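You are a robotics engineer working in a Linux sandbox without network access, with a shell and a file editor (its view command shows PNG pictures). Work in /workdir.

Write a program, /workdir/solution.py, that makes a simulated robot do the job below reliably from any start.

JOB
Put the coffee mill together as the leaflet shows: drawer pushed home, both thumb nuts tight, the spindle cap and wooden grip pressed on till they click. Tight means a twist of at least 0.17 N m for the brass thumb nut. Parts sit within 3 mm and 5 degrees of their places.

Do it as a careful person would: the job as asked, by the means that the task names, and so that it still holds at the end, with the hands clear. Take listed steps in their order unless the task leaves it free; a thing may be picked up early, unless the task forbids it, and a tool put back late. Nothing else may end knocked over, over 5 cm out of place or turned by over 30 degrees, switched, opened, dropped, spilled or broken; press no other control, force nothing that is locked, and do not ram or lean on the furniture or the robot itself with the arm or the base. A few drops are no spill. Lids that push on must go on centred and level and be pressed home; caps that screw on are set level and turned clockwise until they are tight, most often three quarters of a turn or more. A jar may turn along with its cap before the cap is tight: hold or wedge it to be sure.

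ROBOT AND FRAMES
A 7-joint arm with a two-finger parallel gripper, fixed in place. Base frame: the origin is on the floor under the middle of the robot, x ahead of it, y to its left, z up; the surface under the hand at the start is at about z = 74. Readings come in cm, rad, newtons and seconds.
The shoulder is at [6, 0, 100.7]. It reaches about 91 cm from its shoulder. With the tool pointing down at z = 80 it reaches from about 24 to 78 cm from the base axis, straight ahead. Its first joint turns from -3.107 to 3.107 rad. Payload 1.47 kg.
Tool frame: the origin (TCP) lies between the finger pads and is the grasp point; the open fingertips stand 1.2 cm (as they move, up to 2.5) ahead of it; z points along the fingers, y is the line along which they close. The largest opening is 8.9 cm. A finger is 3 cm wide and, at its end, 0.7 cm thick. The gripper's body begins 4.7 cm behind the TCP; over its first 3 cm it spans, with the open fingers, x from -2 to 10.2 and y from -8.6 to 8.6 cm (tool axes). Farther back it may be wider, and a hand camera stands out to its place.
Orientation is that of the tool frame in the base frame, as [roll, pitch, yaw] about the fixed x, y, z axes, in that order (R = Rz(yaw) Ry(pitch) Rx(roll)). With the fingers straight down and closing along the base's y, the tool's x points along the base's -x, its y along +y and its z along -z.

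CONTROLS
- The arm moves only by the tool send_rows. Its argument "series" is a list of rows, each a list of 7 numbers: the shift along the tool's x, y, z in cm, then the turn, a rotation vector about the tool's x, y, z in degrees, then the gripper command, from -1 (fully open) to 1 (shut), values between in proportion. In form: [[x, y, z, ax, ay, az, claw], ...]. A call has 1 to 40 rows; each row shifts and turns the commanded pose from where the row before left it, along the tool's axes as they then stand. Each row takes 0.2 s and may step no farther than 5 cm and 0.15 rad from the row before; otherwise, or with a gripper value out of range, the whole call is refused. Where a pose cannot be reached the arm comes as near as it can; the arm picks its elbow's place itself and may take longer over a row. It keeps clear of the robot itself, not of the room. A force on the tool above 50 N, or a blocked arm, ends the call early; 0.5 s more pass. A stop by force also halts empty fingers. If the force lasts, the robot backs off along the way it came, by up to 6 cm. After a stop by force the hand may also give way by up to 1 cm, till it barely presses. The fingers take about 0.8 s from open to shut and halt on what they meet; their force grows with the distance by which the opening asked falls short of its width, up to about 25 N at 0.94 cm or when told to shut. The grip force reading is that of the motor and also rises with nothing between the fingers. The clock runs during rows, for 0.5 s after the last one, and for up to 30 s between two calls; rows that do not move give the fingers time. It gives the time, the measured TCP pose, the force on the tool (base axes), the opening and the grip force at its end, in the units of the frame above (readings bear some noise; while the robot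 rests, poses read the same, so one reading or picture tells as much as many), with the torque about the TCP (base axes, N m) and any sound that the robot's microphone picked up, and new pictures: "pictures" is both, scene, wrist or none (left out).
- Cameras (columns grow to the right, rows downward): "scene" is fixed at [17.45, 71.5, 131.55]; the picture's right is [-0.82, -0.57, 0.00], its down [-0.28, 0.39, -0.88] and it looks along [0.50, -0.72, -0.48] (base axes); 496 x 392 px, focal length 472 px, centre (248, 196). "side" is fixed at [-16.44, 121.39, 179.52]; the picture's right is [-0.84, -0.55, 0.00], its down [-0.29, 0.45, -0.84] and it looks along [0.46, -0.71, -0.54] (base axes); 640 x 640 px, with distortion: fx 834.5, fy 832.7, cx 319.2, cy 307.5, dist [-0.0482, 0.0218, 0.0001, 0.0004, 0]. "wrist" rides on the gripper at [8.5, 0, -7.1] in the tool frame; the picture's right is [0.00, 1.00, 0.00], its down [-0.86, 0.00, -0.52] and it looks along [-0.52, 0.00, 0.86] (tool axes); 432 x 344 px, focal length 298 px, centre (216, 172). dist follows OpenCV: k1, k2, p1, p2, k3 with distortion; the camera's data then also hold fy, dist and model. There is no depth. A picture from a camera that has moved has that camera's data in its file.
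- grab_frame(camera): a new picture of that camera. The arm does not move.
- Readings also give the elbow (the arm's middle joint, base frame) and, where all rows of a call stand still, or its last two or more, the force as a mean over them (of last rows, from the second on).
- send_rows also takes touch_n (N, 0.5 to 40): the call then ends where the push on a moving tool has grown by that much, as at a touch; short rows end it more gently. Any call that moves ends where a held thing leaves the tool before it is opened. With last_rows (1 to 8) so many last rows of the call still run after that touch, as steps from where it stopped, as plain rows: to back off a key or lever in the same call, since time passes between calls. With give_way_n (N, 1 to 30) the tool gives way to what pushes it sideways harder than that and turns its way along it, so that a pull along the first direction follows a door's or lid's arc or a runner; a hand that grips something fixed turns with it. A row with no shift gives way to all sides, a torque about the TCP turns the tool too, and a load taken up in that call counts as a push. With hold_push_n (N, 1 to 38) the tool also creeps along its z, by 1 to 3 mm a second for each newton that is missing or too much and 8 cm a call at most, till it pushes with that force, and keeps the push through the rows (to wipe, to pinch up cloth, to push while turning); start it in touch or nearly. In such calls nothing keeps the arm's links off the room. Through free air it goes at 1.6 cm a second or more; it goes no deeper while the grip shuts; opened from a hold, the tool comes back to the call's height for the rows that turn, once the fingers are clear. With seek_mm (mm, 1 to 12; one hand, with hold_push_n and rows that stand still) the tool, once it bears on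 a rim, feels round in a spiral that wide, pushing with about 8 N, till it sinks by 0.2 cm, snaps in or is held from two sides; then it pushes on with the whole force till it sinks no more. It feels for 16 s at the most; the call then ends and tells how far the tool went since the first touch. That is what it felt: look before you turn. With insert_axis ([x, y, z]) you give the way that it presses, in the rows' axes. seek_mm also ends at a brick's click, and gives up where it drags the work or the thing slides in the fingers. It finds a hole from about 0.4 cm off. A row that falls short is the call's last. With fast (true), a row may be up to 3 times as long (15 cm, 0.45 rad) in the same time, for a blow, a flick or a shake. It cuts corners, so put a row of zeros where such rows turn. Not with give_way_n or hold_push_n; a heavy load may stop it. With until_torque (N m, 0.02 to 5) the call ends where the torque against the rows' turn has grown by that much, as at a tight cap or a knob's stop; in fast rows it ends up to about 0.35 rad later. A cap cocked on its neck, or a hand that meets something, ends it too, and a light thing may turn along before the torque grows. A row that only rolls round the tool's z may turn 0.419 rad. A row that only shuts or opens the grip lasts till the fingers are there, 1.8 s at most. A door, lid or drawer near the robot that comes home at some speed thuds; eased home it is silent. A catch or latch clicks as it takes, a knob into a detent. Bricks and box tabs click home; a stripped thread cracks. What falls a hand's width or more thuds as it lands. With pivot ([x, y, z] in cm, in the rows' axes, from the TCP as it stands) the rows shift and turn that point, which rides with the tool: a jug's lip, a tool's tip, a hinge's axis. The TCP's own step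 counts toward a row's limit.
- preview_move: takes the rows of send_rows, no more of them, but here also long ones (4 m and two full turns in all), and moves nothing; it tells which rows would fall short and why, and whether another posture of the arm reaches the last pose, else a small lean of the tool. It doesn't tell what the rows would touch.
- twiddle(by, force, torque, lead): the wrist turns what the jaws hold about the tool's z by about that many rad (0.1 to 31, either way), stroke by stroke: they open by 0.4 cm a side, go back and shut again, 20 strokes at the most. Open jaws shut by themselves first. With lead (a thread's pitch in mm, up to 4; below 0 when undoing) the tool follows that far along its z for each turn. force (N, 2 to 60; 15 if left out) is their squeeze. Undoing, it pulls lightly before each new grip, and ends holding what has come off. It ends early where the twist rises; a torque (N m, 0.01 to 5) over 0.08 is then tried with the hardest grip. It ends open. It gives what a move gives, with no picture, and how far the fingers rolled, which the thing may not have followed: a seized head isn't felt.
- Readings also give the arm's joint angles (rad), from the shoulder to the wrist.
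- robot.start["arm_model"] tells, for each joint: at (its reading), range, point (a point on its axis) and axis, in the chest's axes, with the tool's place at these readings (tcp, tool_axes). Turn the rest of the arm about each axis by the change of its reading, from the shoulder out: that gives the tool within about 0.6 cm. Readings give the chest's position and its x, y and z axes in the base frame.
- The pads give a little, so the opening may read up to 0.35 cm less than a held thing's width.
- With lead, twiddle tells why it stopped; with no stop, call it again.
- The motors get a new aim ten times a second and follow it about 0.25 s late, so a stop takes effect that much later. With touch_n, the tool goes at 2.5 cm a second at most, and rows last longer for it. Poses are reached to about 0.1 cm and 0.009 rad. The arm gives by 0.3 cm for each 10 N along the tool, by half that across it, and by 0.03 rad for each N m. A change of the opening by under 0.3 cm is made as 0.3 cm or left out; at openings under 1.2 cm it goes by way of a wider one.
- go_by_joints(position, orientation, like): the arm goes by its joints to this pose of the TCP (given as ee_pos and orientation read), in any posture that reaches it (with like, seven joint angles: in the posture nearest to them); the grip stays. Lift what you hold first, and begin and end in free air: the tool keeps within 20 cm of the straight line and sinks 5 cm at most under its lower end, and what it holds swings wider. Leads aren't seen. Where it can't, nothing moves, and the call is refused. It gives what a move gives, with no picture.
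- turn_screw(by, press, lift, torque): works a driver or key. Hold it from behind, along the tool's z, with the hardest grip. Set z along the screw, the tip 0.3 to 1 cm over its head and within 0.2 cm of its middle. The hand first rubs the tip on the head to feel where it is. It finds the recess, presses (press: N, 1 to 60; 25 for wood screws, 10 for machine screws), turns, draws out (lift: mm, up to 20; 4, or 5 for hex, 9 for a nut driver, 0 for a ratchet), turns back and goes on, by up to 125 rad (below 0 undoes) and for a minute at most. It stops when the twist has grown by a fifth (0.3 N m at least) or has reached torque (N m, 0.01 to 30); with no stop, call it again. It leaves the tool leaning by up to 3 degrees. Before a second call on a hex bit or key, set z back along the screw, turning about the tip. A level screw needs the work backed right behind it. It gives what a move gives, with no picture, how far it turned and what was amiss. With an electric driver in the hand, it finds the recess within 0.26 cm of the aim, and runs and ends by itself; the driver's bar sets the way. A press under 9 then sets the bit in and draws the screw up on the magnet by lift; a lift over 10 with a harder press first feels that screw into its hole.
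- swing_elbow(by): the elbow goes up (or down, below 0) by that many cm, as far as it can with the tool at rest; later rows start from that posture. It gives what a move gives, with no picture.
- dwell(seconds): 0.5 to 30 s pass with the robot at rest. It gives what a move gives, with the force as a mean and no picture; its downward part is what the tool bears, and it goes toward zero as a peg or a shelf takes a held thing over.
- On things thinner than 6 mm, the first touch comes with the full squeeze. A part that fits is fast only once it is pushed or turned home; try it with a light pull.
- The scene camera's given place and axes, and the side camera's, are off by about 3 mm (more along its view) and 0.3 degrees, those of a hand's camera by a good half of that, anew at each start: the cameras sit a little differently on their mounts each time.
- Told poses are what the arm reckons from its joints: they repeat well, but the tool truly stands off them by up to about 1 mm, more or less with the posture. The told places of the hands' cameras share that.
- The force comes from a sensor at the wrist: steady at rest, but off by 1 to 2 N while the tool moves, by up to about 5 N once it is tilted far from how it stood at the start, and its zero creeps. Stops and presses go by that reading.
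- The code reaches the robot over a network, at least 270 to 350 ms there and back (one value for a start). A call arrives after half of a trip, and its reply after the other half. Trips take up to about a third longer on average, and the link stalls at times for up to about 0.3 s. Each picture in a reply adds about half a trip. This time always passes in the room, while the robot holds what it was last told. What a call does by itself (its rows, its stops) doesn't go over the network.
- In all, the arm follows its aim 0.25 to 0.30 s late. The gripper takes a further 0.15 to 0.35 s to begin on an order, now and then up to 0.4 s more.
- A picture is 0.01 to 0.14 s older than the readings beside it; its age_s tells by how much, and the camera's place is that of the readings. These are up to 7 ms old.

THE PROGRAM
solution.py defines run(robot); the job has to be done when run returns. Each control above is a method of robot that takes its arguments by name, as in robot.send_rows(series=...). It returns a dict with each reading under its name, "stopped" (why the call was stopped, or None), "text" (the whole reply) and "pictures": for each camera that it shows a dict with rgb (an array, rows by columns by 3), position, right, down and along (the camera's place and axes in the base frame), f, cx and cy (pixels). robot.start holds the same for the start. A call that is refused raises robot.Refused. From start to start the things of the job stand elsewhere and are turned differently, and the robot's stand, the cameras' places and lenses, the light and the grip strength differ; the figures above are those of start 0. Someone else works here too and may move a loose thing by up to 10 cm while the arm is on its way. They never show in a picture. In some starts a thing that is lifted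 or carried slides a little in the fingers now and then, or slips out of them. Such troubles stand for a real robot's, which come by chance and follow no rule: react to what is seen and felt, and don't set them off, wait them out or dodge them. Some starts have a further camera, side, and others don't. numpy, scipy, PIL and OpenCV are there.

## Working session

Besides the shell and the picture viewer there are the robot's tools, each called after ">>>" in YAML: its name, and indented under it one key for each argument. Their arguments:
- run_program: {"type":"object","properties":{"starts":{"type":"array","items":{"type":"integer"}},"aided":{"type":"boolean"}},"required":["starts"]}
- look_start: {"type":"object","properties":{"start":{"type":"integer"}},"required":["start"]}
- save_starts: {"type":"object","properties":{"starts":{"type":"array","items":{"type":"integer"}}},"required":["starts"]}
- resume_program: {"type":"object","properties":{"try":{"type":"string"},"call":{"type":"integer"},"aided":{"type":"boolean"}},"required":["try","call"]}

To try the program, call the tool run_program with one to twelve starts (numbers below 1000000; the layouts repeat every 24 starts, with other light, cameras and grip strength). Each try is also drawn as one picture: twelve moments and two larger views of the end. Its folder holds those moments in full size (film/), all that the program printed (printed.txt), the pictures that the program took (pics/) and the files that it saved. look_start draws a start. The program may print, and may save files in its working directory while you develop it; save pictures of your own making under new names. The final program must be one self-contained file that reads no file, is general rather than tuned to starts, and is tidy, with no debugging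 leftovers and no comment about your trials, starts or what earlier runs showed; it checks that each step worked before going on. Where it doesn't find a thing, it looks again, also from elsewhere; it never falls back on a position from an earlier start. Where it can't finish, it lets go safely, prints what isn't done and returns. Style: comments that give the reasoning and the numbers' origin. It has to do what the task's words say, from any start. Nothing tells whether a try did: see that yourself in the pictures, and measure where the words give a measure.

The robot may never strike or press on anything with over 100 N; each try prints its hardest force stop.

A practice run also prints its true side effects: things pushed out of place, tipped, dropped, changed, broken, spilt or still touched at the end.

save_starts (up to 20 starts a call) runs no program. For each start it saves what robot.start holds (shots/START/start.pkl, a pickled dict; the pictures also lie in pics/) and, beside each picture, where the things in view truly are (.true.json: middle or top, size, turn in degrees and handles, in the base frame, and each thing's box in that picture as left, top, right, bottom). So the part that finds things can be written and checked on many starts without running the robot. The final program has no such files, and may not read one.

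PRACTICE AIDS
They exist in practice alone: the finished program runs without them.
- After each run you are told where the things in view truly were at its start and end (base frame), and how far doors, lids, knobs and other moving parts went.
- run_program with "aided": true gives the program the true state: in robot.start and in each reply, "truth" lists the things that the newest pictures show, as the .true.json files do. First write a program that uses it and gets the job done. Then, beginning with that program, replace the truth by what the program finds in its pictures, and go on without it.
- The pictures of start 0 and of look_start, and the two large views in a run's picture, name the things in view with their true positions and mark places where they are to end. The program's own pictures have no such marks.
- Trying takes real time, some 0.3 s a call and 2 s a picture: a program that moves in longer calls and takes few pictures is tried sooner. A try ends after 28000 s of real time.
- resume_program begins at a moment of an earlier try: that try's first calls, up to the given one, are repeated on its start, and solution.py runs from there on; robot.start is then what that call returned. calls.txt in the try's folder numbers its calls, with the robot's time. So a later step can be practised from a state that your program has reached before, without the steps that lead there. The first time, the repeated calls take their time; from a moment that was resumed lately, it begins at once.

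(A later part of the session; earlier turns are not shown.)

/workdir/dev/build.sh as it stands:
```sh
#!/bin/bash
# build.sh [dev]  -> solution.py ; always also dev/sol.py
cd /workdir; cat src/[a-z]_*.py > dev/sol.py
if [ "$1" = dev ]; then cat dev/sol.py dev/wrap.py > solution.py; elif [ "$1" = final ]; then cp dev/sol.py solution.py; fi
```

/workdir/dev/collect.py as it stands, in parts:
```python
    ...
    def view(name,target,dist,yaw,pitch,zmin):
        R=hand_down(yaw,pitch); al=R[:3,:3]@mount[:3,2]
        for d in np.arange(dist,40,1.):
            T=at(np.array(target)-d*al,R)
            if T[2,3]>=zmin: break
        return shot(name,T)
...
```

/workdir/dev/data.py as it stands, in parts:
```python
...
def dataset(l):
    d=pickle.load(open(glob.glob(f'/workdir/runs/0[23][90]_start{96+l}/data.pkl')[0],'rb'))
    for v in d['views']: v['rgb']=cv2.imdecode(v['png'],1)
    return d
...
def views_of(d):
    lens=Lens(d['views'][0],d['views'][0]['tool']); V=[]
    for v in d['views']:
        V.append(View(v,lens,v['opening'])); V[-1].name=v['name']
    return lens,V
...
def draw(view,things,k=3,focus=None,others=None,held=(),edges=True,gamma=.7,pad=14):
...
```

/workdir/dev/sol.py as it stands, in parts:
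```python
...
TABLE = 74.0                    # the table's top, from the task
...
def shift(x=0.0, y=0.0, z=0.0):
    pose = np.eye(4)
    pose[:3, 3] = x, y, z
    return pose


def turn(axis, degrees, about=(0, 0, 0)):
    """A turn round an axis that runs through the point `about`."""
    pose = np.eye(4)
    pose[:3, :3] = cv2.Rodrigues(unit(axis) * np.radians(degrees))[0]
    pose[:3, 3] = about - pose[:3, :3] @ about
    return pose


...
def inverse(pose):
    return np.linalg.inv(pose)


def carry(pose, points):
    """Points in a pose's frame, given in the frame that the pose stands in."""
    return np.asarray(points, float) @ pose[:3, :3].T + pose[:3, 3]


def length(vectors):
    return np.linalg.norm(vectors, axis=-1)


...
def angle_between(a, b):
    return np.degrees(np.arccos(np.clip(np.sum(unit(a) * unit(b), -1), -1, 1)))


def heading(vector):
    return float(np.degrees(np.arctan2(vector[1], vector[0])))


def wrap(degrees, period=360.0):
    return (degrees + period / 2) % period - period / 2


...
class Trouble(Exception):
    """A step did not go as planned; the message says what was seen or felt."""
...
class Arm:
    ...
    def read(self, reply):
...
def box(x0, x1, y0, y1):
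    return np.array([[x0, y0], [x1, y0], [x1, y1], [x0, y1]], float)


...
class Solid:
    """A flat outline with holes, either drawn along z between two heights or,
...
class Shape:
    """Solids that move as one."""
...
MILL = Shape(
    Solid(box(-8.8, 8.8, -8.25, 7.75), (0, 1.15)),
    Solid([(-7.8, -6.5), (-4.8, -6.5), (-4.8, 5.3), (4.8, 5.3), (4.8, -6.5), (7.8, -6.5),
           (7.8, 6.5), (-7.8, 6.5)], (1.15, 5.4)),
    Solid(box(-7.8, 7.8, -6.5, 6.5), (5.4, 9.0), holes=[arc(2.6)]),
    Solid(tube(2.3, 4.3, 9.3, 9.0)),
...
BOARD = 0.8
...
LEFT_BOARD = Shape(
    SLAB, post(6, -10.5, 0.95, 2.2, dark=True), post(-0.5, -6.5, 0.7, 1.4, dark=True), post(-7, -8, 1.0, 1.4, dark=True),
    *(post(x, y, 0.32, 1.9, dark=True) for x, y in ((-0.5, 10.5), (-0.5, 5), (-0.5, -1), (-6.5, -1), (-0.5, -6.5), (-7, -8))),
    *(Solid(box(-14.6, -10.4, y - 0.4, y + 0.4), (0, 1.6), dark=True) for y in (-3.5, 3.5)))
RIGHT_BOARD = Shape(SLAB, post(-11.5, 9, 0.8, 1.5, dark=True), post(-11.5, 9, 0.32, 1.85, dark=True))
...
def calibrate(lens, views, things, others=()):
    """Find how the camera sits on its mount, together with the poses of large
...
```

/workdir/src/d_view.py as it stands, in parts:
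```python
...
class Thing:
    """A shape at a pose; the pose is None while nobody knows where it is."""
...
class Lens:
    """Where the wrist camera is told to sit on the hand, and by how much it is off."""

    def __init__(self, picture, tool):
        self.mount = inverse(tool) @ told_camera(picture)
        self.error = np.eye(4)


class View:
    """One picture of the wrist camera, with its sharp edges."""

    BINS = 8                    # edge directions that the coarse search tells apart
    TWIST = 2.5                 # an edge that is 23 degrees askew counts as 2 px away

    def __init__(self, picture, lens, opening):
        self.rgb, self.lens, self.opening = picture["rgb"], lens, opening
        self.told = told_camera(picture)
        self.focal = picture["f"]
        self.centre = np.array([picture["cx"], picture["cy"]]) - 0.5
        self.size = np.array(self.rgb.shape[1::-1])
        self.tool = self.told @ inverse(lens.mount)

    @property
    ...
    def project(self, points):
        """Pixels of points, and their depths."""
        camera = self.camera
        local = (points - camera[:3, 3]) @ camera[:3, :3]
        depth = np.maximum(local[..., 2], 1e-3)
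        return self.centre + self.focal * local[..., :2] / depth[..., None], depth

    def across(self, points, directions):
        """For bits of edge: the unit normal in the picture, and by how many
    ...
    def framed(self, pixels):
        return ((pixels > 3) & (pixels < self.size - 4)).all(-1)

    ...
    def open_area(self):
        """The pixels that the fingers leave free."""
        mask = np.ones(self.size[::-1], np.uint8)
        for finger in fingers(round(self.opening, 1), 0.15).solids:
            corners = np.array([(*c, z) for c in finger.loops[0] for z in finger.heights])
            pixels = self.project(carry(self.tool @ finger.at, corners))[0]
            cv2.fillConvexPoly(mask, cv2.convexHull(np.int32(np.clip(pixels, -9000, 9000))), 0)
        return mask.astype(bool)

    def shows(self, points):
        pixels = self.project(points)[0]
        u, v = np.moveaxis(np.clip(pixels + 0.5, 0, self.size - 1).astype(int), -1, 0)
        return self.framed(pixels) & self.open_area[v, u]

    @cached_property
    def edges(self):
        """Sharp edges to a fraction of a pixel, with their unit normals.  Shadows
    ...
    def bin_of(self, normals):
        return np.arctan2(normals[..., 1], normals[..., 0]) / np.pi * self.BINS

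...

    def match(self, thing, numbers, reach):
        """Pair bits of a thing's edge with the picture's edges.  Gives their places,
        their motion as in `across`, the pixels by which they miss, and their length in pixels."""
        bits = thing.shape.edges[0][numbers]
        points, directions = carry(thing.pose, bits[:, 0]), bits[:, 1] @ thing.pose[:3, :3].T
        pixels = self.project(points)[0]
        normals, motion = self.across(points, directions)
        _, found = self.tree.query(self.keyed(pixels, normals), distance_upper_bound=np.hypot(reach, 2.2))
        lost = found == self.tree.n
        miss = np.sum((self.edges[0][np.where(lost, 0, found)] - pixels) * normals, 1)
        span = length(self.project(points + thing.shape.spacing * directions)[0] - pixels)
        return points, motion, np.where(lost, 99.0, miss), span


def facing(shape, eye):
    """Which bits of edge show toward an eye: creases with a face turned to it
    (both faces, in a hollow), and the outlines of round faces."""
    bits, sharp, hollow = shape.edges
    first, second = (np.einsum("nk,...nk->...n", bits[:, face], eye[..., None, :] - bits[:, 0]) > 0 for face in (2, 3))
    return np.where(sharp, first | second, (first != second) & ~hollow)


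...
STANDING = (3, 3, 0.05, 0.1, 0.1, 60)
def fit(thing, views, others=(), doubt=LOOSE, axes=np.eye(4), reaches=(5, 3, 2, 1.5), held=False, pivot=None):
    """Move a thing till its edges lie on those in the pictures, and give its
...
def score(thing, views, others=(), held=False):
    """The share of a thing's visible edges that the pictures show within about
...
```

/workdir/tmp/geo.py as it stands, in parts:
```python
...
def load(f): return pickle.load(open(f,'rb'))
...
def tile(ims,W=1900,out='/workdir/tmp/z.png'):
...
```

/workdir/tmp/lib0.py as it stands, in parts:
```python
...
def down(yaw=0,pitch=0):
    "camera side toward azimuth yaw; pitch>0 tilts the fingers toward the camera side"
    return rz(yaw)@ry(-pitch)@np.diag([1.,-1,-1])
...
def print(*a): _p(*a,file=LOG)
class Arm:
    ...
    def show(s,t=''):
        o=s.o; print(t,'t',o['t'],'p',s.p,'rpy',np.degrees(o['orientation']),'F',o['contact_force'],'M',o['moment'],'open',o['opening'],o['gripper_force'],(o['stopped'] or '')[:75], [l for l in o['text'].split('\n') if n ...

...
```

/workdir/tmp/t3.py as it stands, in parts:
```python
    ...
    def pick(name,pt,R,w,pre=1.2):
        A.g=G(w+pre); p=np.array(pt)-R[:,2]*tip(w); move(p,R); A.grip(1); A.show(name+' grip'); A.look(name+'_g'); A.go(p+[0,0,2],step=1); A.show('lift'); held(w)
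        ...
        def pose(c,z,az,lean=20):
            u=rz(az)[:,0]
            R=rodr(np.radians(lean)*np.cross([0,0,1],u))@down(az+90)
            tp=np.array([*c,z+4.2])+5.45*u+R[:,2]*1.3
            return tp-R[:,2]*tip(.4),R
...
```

```bash
cd /workdir; python - <<'E'
import re
s=open('src/d_view.py').read()
s=s.replace('''        self.error = np.eye(4)


class View:''','''        self.error = np.eye(4)
        self.table_tint = np.zeros(3)


class View:''')
s=s.replace('''    """Where the wrist camera is told to sit on the hand, and by how much it is off."""''','''    """Where the wrist camera is told to sit on the hand, by how much it is off,
    and how it renders the table's colour."""''')
s=s.replace('''    def shows(self, points):
        pixels = self.project(points)[0]
        u, v = np.moveaxis(np.clip(pixels + 0.5, 0, self.size - 1).astype(int), -1, 0)
        return self.framed(pixels) & self.open_area[v, u]
''','''    def pick(self, image, pixels):
        u, v = np.moveaxis(np.clip(pixels + 0.5, 0, self.size - 1).astype(int), -1, 0)
        return image[v, u]

    def shows(self, points):
        pixels = self.project(points)[0]
        return self.framed(pixels) & self.pick(self.open_area, pixels)

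    def on_level(self, pixels, z):
        """The points at a height that pixels show."""
        camera = self.camera
        rays = np.c_[(pixels - self.centre) / self.focal, np.ones(len(pixels))] @ camera[:3, :3].T
        return camera[:3, 3] + rays * (z - camera[2, 3]) / np.minimum(rays[:, 2:], -0.05)

    def tint(self, pixels):
        """Colours as the logarithms of red to green, of blue to green and of the
        brightness, less those of the table: the camera's cast and gain drop out."""
        red, green, blue = np.moveaxis(np.log(self.pick(self.rgb, pixels) + 8.0), -1, 0)
        return np.stack([red - green, blue - green, (red + green + blue) / 3], -1) - self.lens.table_tint
''')
s=s.replace('''    def match(self, thing, numbers, reach):''','''    def sweep(self, shape, pose, offsets, held=False):
        """A quick and rough score for a shape at a pose, shifted by each of many offsets."""
        camera = self.camera
        bits = shape.edges[0][facing(shape, carry(inverse(pose), camera[:3, 3]))]
        bits = bits[::len(bits) // 80 + 1]
        points = carry(pose, bits[:, 0])
        bins = np.round(self.bin_of(self.across(points, bits[:, 1] @ pose[:3, :3].T)[0])).astype(int) % self.BINS
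        local = np.float32(camera[:3, :3].T @ (points - camera[:3, 3]).T)[:, :, None] + np.float32(
            camera[:3, :3].T @ offsets.T)[:, None]
        scale = self.focal / np.maximum(local[2], 1e-3)
        u, v = (np.clip(local[k] * scale + np.float32(self.centre[k] + 0.5), 0, self.size[k] - 1).astype(int)
                for k in (0, 1))
        gaps = self.gaps[bins[:, None], v, u]
        return np.where(held | self.open_area[v, u], self.WORTH[gaps], 0.25).mean(0)

    def match(self, thing, numbers, reach):''')
s=s.replace('''    TWIST = 2.5                 # an edge that is 23 degrees askew counts as 2 px away
''','''    TWIST = 2.5                 # an edge that is 23 degrees askew counts as 2 px away
    WORTH = np.float32(1 / (1 + (np.arange(256) / 8) ** 2))     # of a gap: half at 2 px
''')
s=s.replace('''        mask = np.ones(self.size[::-1], np.uint8)
        for finger''','''        mask = np.pad(np.ones(self.size[::-1] - 2, np.uint8), 1)
        for finger''')
s=s.replace('"""The pixels that the fingers leave free."""','"""The pixels that the fingers leave free, less the picture\'s rim."""')
open('src/d_view.py','w').write(s)
E
cat > src/e_find.py <<'E'


# ---------------------------------------------------------------- finding things

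# Ranges of View.tint for each kind of surface: lowest and highest of its three numbers.
GREEN = (-0.55, -0.05, -0.7), (-0.25, 0.2, 0.7)
BLACK = (-0.6, -0.1, -9), (0.05, 0.6, -0.85)
STEEL = (-0.6, 0.13, -1.6), (-0.08, 0.6, 1.2)
DULL_STEEL = (-0.6, -0.15, -1.8), (-0.05, 0.6, -0.1)    # it mirrors the green board
BRASS = (-0.35, -3, -1.8), (0.32, -0.1, 1.2)
PALE_BRASS = (-0.35, -3, -1.8), (0.13, -0.05, 1.2)
BRONZE = (0.12, -1.2, -1.8), (0.5, -0.1, 1.2)
RED = (0.36, -0.1, -1.2), (1.2, 0.5, 1.0)
WOOD = (-0.15, -0.4, -1.5), (0.25, 0.15, 0.7)

GRID = np.stack(np.meshgrid(np.arange(24, 97, 0.5), np.arange(-80, 80, 0.5), indexing="ij"), -1)    # over the table


def within(tints, colour):
    return ((tints > colour[0]) & (tints < colour[1])).all(-1)


def lattice(reach, step, first=X, second=Y):
    """Offsets that fill a disc."""
    line = np.arange(-(reach // step), reach // step + 0.5) * step
    offsets = (line[:, None, None] * first + line[:, None] * second).reshape(-1, 3)
    return offsets[length(offsets) <= reach + 1e-6]


def tilt_of(pose):
    return float(angle_between(pose[:3, 2], Z))


class Part(Thing):
    """A part of the mill.  It looks the same at `spins` turns round its axis (0:
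    at every turn), and with `flips` also upside down."""

    def __init__(self, name, shape, colour, spins=0, flips=False):
        super().__init__(shape)
        self.name, self.colour, self.spins, self.flips = name, colour, spins, flips

    def attitudes(self, upright):
        """Turns to try in a search, so close together that no edge is over 3 mm off."""
        step = min(20, np.degrees(0.6 / self.shape.size))

        def angles(span):
            return np.linspace(0, span, int(np.ceil(span / step)), False)

        if self.spins:
            sides = [(X, 0)] if upright else [(X, 90), (X, -90), (X, 180), (X, 155), (Y, 90), (Y, -90), (Y, 168)]
            return [turn(Z, yaw) @ turn(*side) for side in sides for yaw in angles(360 / self.spins)]
        if upright:
            return [np.eye(4)]
        tilts = np.r_[angles(90)[1:], 90, [] if self.flips else 180 - angles(90)]
        return [turn(Z, yaw / max(0.02, np.sin(np.radians(tilt)))) @ turn(Y, tilt)
                for tilt in tilts for yaw in angles(360 * max(0.02, np.sin(np.radians(tilt))))]


def colour_share(views, colour, z):
    """For each point of the grid at a height, the share of pictures that show it in a colour."""
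    points = np.dstack([GRID, np.full(GRID.shape[:2], z)])
    seen = [(view.shows(points), within(view.tint(view.project(points)[0]), colour)) for view in views]
    return sum(shown & right for shown, right in seen) / (sum(shown for shown, _ in seen) + 1e-6)


def learn_table_tint(lens, views):
    """Most of what the pictures show is the table, whose wood is redder than green and greener than blue."""
    lens.table_tint = np.zeros(3)
    points = np.c_[GRID[::4, ::4].reshape(-1, 2), np.full(GRID[::4, ::4, 0].size, TABLE)]
    tints = np.concatenate([view.tint(view.project(points[view.shows(points)])[0]) for view in views])
    lens.table_tint = np.median(tints[tints[:, 0] - tints[:, 1] > 0.2], 0)


def find_boards(views):
    """The two largest green patches, the left one first."""
    green = ndimage.binary_opening(colour_share(views, GREEN, TABLE + BOARD) > 0.3, iterations=2)
    labels, count = ndimage.label(green)
    sizes = ndimage.sum(green, labels, range(1, count + 1))
    patches = [GRID[labels == 1 + number] for number in np.argsort(-sizes)[:2] if sizes[number] > 1200]
    if len(patches) < 2:
        raise Trouble("the two boards with the parts are not in sight")
    boards = []
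    for shape, patch in zip((LEFT_BOARD, RIGHT_BOARD), sorted(patches, key=lambda patch: -patch[:, 1].mean())):
        middle, _, yaw = cv2.minAreaRect(np.float32(patch))
        boards.append(Thing(shape, shift(*middle, TABLE) @ turn(Z, wrap(yaw, 90))))
        fit(boards[-1], nearest_views(views, boards[-1].middle, 9), doubt=STANDING, reaches=(12, 8, 5, 3))
    return boards


def find_mill(views):
    """The mill has the only wide black disc; its edges then tell how it is turned."""
    disc = np.float32(length(np.dstack(np.mgrid[-8:9, -8:9])) < 8.5)
    blackness = cv2.filter2D(colour_share(views, BLACK, TABLE + 9.3), -1, disc / disc.sum())
    place = np.array([*GRID.reshape(-1, 2)[blackness.argmax()], TABLE])
    views, offsets = nearest_views(views, place + 9 * Z, 7), lattice(1.5, 0.3)
    scores = np.array([sum(view.sweep(MILL, shift(*place) @ turn(Z, yaw), offsets) for view in views)
                       for yaw in range(0, 180, 3)])
    yaw, offset = np.unravel_index(scores.argmax(), scores.shape)
    mills = [Thing(MILL, shift(*place + offsets[offset]) @ turn(Z, 3 * yaw + half)) for half in (0, 180)]
    scores = [fit(mill, views, doubt=STANDING, reaches=(8, 5, 3, 2)) for mill in mills]
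    return mills, scores, blackness.max()


def nearest_views(views, point, count):
    """The pictures that look most nearly at a point."""
    return sorted(views, key=lambda view: angle_between(point - view.camera[:3, 3], view.camera[:3, 2])
                  + 30 * ~view.shows(point))[:count]
E
cd dev; bash build.sh; cat > /tmp/f1.py <<'E'
import sys,time; sys.path.insert(0,'/workdir/dev')
from data import *
P=pickle.load(open('/workdir/dev/poses.pkl','rb'))
for l in range(24):
    d=dataset(l); lens,V=views_of(d); S=V[:18]; t=time.time()
    learn_table_tint(lens,S); B=find_boards(S); t1=time.time(); M,sc,bl=find_mill(S)
    tm=[p for n,p,_ in P[l][1] if n=='coffee mill'][0]
    m=M[int(np.argmax(sc))]
    sc2=[score(x,V[18:23]) for x in M]
    print(l,lens.table_tint,[(np.round(b.pose[:2,3],1).tolist(),round(heading(b.pose[:3,0]),1),round(float(score(b,S)),2)) for b in B],np.round(sc,3),np.round(sc2,3),round(float(bl),2),m.pose[:2,3]-tm[:2,3],round(wrap(heading(m.pose[:3,0])-heading(tm[:3,0])),1),f'{t1-t:.1f} {time.time()-t1:.1f}')
E
python /tmp/f1.py
```

```text
0 [ 0.17 -0.26  4.73] [([68.6, 15.9], 0.1, 0.79), ([68.5, -38.1], 0.0, 0.76)] [0.53 0.65] [0.45 0.48] 0.88 [ 0.01 -0.06] -0.0 0.5 0.6
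1 [ 0.18 -0.29  4.71] [([63.5, 25.8], 0.1, 0.67), ([63.3, -28.1], 0.0, 0.63)] [0.6  0.49] [0.29 0.25] 0.87 [-0.23 -0.18] -0.1 0.4 0.5
2 [ 0.24 -0.28  4.81] [([68.7, 20.8], 0.0, 0.72), ([68.4, -33.3], -0.0, 0.69)] [0.55 0.66] [0.22 0.23] 0.78 [-0.02 -0.26] -0.1 0.4 0.5
3 [ 0.19 -0.26  4.79] [([63.6, 21.0], 0.3, 0.72), ([63.6, -33.0], 0.1, 0.67)] [0.68 0.56] [0.61 0.56] 0.85 [0.05 0.04] 0.0 0.4 0.5
4 [ 0.23 -0.29  4.77] [([63.6, 10.8], -0.0, 0.85), ([63.5, -43.3], -0.0, 0.75)] [0.73 0.61] [0.31 0.31] 0.86 [-0.02 -0.17] -0.0 0.4 0.6
5 [ 0.26 -0.3   4.73] [([63.5, 25.9], -0.1, 0.75), ([63.5, -28.1], -0.1, 0.74)] [0.6  0.67] [0.48 0.52] 0.89 [ 0.01 -0.07] -0.0 0.4 0.5
6 [ 0.22 -0.35  4.88] [([63.7, 10.8], -0.1, 0.72), ([63.6, -43.2], 0.1, 0.72)] [0.49 0.58] [0.31 0.33] 0.87 [ 0.07 -0.21] -0.1 0.4 0.6
7 [ 0.26 -0.32  4.81] [([63.5, 16.3], 0.1, 0.69), ([63.7, -37.8], -0.0, 0.57)] [0.44 0.51] [0.28 0.28] 0.88 [0.12 0.24] 0.2 0.4 0.5
8 [ 0.24 -0.27  4.84] [([63.2, 10.7], 0.1, 0.66), ([62.9, -43.7], 0.3, 0.68)] [0.54 0.64] [0.25 0.25] 0.74 [-0.29 -0.14] -0.1 0.4 0.5
9 [ 0.17 -0.27  4.8 ] [([63.5, 16.1], 0.0, 0.79), ([63.4, -39.2], 0.1, 0.82)] [0.68 0.57] [0.55 0.51] 0.92 [0.08 0.03] 0.0 0.4 0.5
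10 [ 0.19 -0.29  4.79] [([63.5, 20.9], 0.1, 0.76), ([63.0, -33.5], 0.8, 0.72)] [0.59 0.68] [0.32 0.34] 0.89 [-0.06 -0.19] -0.1 0.4 0.5
11 [ 0.18 -0.23  4.8 ] [([63.5, 21.2], 0.1, 0.76), ([63.6, -32.8], -0.0, 0.85)] [0.69 0.56] [0.35 0.35] 0.81 [0.09 0.17] -0.0 0.4 0.5
12 [ 0.2  -0.3   4.76] [([63.3, 11.2], 0.2, 0.62), ([63.6, -42.7], 0.1, 0.79)] [0.61 0.63] [0.25 0.25] 0.81 [-0.12  0.28] 0.2 0.4 0.5
13 [ 0.14 -0.25  4.65] [([63.2, 20.8], -0.0, 0.68), ([63.2, -32.9], -0.3, 0.75)] [0.54 0.61] [0.35 0.29] 0.89 [-0.19 -0.03] -0.2 0.4 0.5
14 [ 0.22 -0.28  4.92] [([63.5, 10.9], -0.1, 0.78), ([63.5, -43.1], 0.0, 0.61)] [0.64 0.57] [0.34 0.3 ] 0.92 [ 0.08 -0.08] 0.0 0.4 0.5
15 [ 0.21 -0.29  4.82] [([68.7, 30.9], 0.0, 0.8), ([68.5, -23.1], -0.0, 0.77)] [0.54 0.68] [0.33 0.37] 0.87 [ 0.14 -0.17] -0.0 0.4 0.5
16 [ 0.23 -0.31  4.74] [([63.5, 31.0], 0.0, 0.79), ([63.5, -23.0], -0.1, 0.77)] [0.61 0.71] [0.57 0.66] 0.88 [ 0.02 -0.02] 0.0 0.4 0.5
17 [ 0.24 -0.3   4.84] [([63.5, 11.0], 0.2, 0.83), ([63.5, -43.0], 0.1, 0.79)] [0.69 0.53] [0.71 0.62] 0.73 [ 0.05 -0.01] 0.0 0.4 0.6
18 [ 0.22 -0.3   4.98] [([63.5, 10.8], 0.0, 0.78), ([63.3, -43.2], 0.0, 0.79)] [0.65 0.72] [0.33 0.35] 0.88 [-0.05 -0.2 ] -0.0 0.4 0.6
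19 [ 0.16 -0.27  4.72] [([63.4, 31.2], 0.1, 0.73), ([63.5, -22.9], 0.1, 0.77)] [0.64 0.7 ] [0.38 0.43] 0.85 [0.03 0.11] 0.1 0.4 0.5
20 [ 0.22 -0.31  4.62] [([63.5, 31.1], 0.0, 0.63), ([62.5, -23.8], -1.3, 0.77)] [0.57 0.62] [0.46 0.52] 0.89 [0.05 0.08] 0.1 0.4 0.5
21 [ 0.17 -0.26  4.74] [([63.4, 21.0], 0.1, 0.74), ([63.4, -33.0], -0.1, 0.72)] [0.54 0.61] [0.44 0.48] 0.89 [ 0.02 -0.04] -0.1 0.4 0.5
22 [ 0.22 -0.29  4.75] [([63.4, 20.8], 0.1, 0.72), ([63.3, -33.1], -0.1, 0.69)] [0.56 0.62] [0.32 0.3 ] 0.92 [-0.17 -0.24] -0.2 0.4 0.5
23 [ 0.25 -0.39  4.52] [([63.3, 31.0], 0.2, 0.75), ([62.4, -22.5], 3.2, 0.72)] [0.64 0.54] [0.35 0.34] 0.9 [-0.09  0.  ] -0.1 0.4 0.5
```

```bash
cd /workdir; cat > /tmp/lf.py <<'E'
import sys,time; sys.path.insert(0,'/workdir/dev')
from data import *
ims=[]
for l in (0,5,16,23,20,9):
    d=dataset(l); lens,V=views_of(d); S=V[:18]
    learn_table_tint(lens,S); B=find_boards(S); M,sc,bl=find_mill(S); m=M[int(np.argmax(sc))]
    calibrate(lens,S,[*B,m],[m])
    sheet=Shape(Solid(box(0,30,-21,21),(-.15,0)))
    best=(-1,)
    vs=nearest_views(S,B[1].pose[:3,3]+[22,0,8],5)
    for w in (20,21,22):
      for sl in (60,65,70,75):
        sh=Shape(Solid(box(0,30,-w,w),(-.15,0)))
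        p=shift(*np.round(B[1].pose[:3,3],1))@shift(17,-2.5)@turn(Y,-sl); off=lattice(5,.3)
        s=sum(v.sweep(sh,p,off) for v in vs)
        if s.max()>best[0]: best=(s.max(),w,sl,shift(*off[s.argmax()])@p,sh)
    T=Thing(best[4],best[3]); s=fit(T,vs,reaches=(8,5,3,2))
    print(l,best[:3],s,T.pose[:3,3]-B[1].pose[:3,3],T.pose[:3,3],np.degrees(np.arcsin(T.pose[2,0])),heading(T.pose[:3,0]))
    ims+=[draw(v,[T],1,edges=False) for v in vs[:4]]
tile(ims)
E
python /tmp/lf.py
```

```text
0 (np.float32(1.8282796), 20, 65) 0.9698847731504258 [16.42 -1.89  0.44] [ 85.05 -39.92  74.24] 59.9140713793633 -0.43201692458015967
5 (np.float32(1.8987169), 20, 60) 0.8587284252331062 [16.3  -2.97  0.5 ] [ 79.87 -30.95  74.38] 60.08034459597616 0.3594857539395823
16 (np.float32(1.9722669), 20, 60) 0.8892679049061911 [16.34 -3.01  0.57] [ 79.93 -26.07  74.35] 60.48731198935048 0.34613518682374333
23 (np.float32(1.9755836), 20, 60) 0.8927062707854454 [17.35 -3.35  0.43] [ 79.9  -25.87  74.15] 59.915980259902824 0.5608669089842327
20 (np.float32(1.8940558), 20, 60) 0.8779378734572351 [17.32 -2.14  0.53] [ 79.84 -26.06  74.13] 60.06637156378087 0.1552373791996337
9 (np.float32(1.8830285), 21, 65) 0.8524157640494057 [16.53 -2.6   0.53] [ 79.92 -41.78  74.26] 60.91256918878169 -0.09441059556249302
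```

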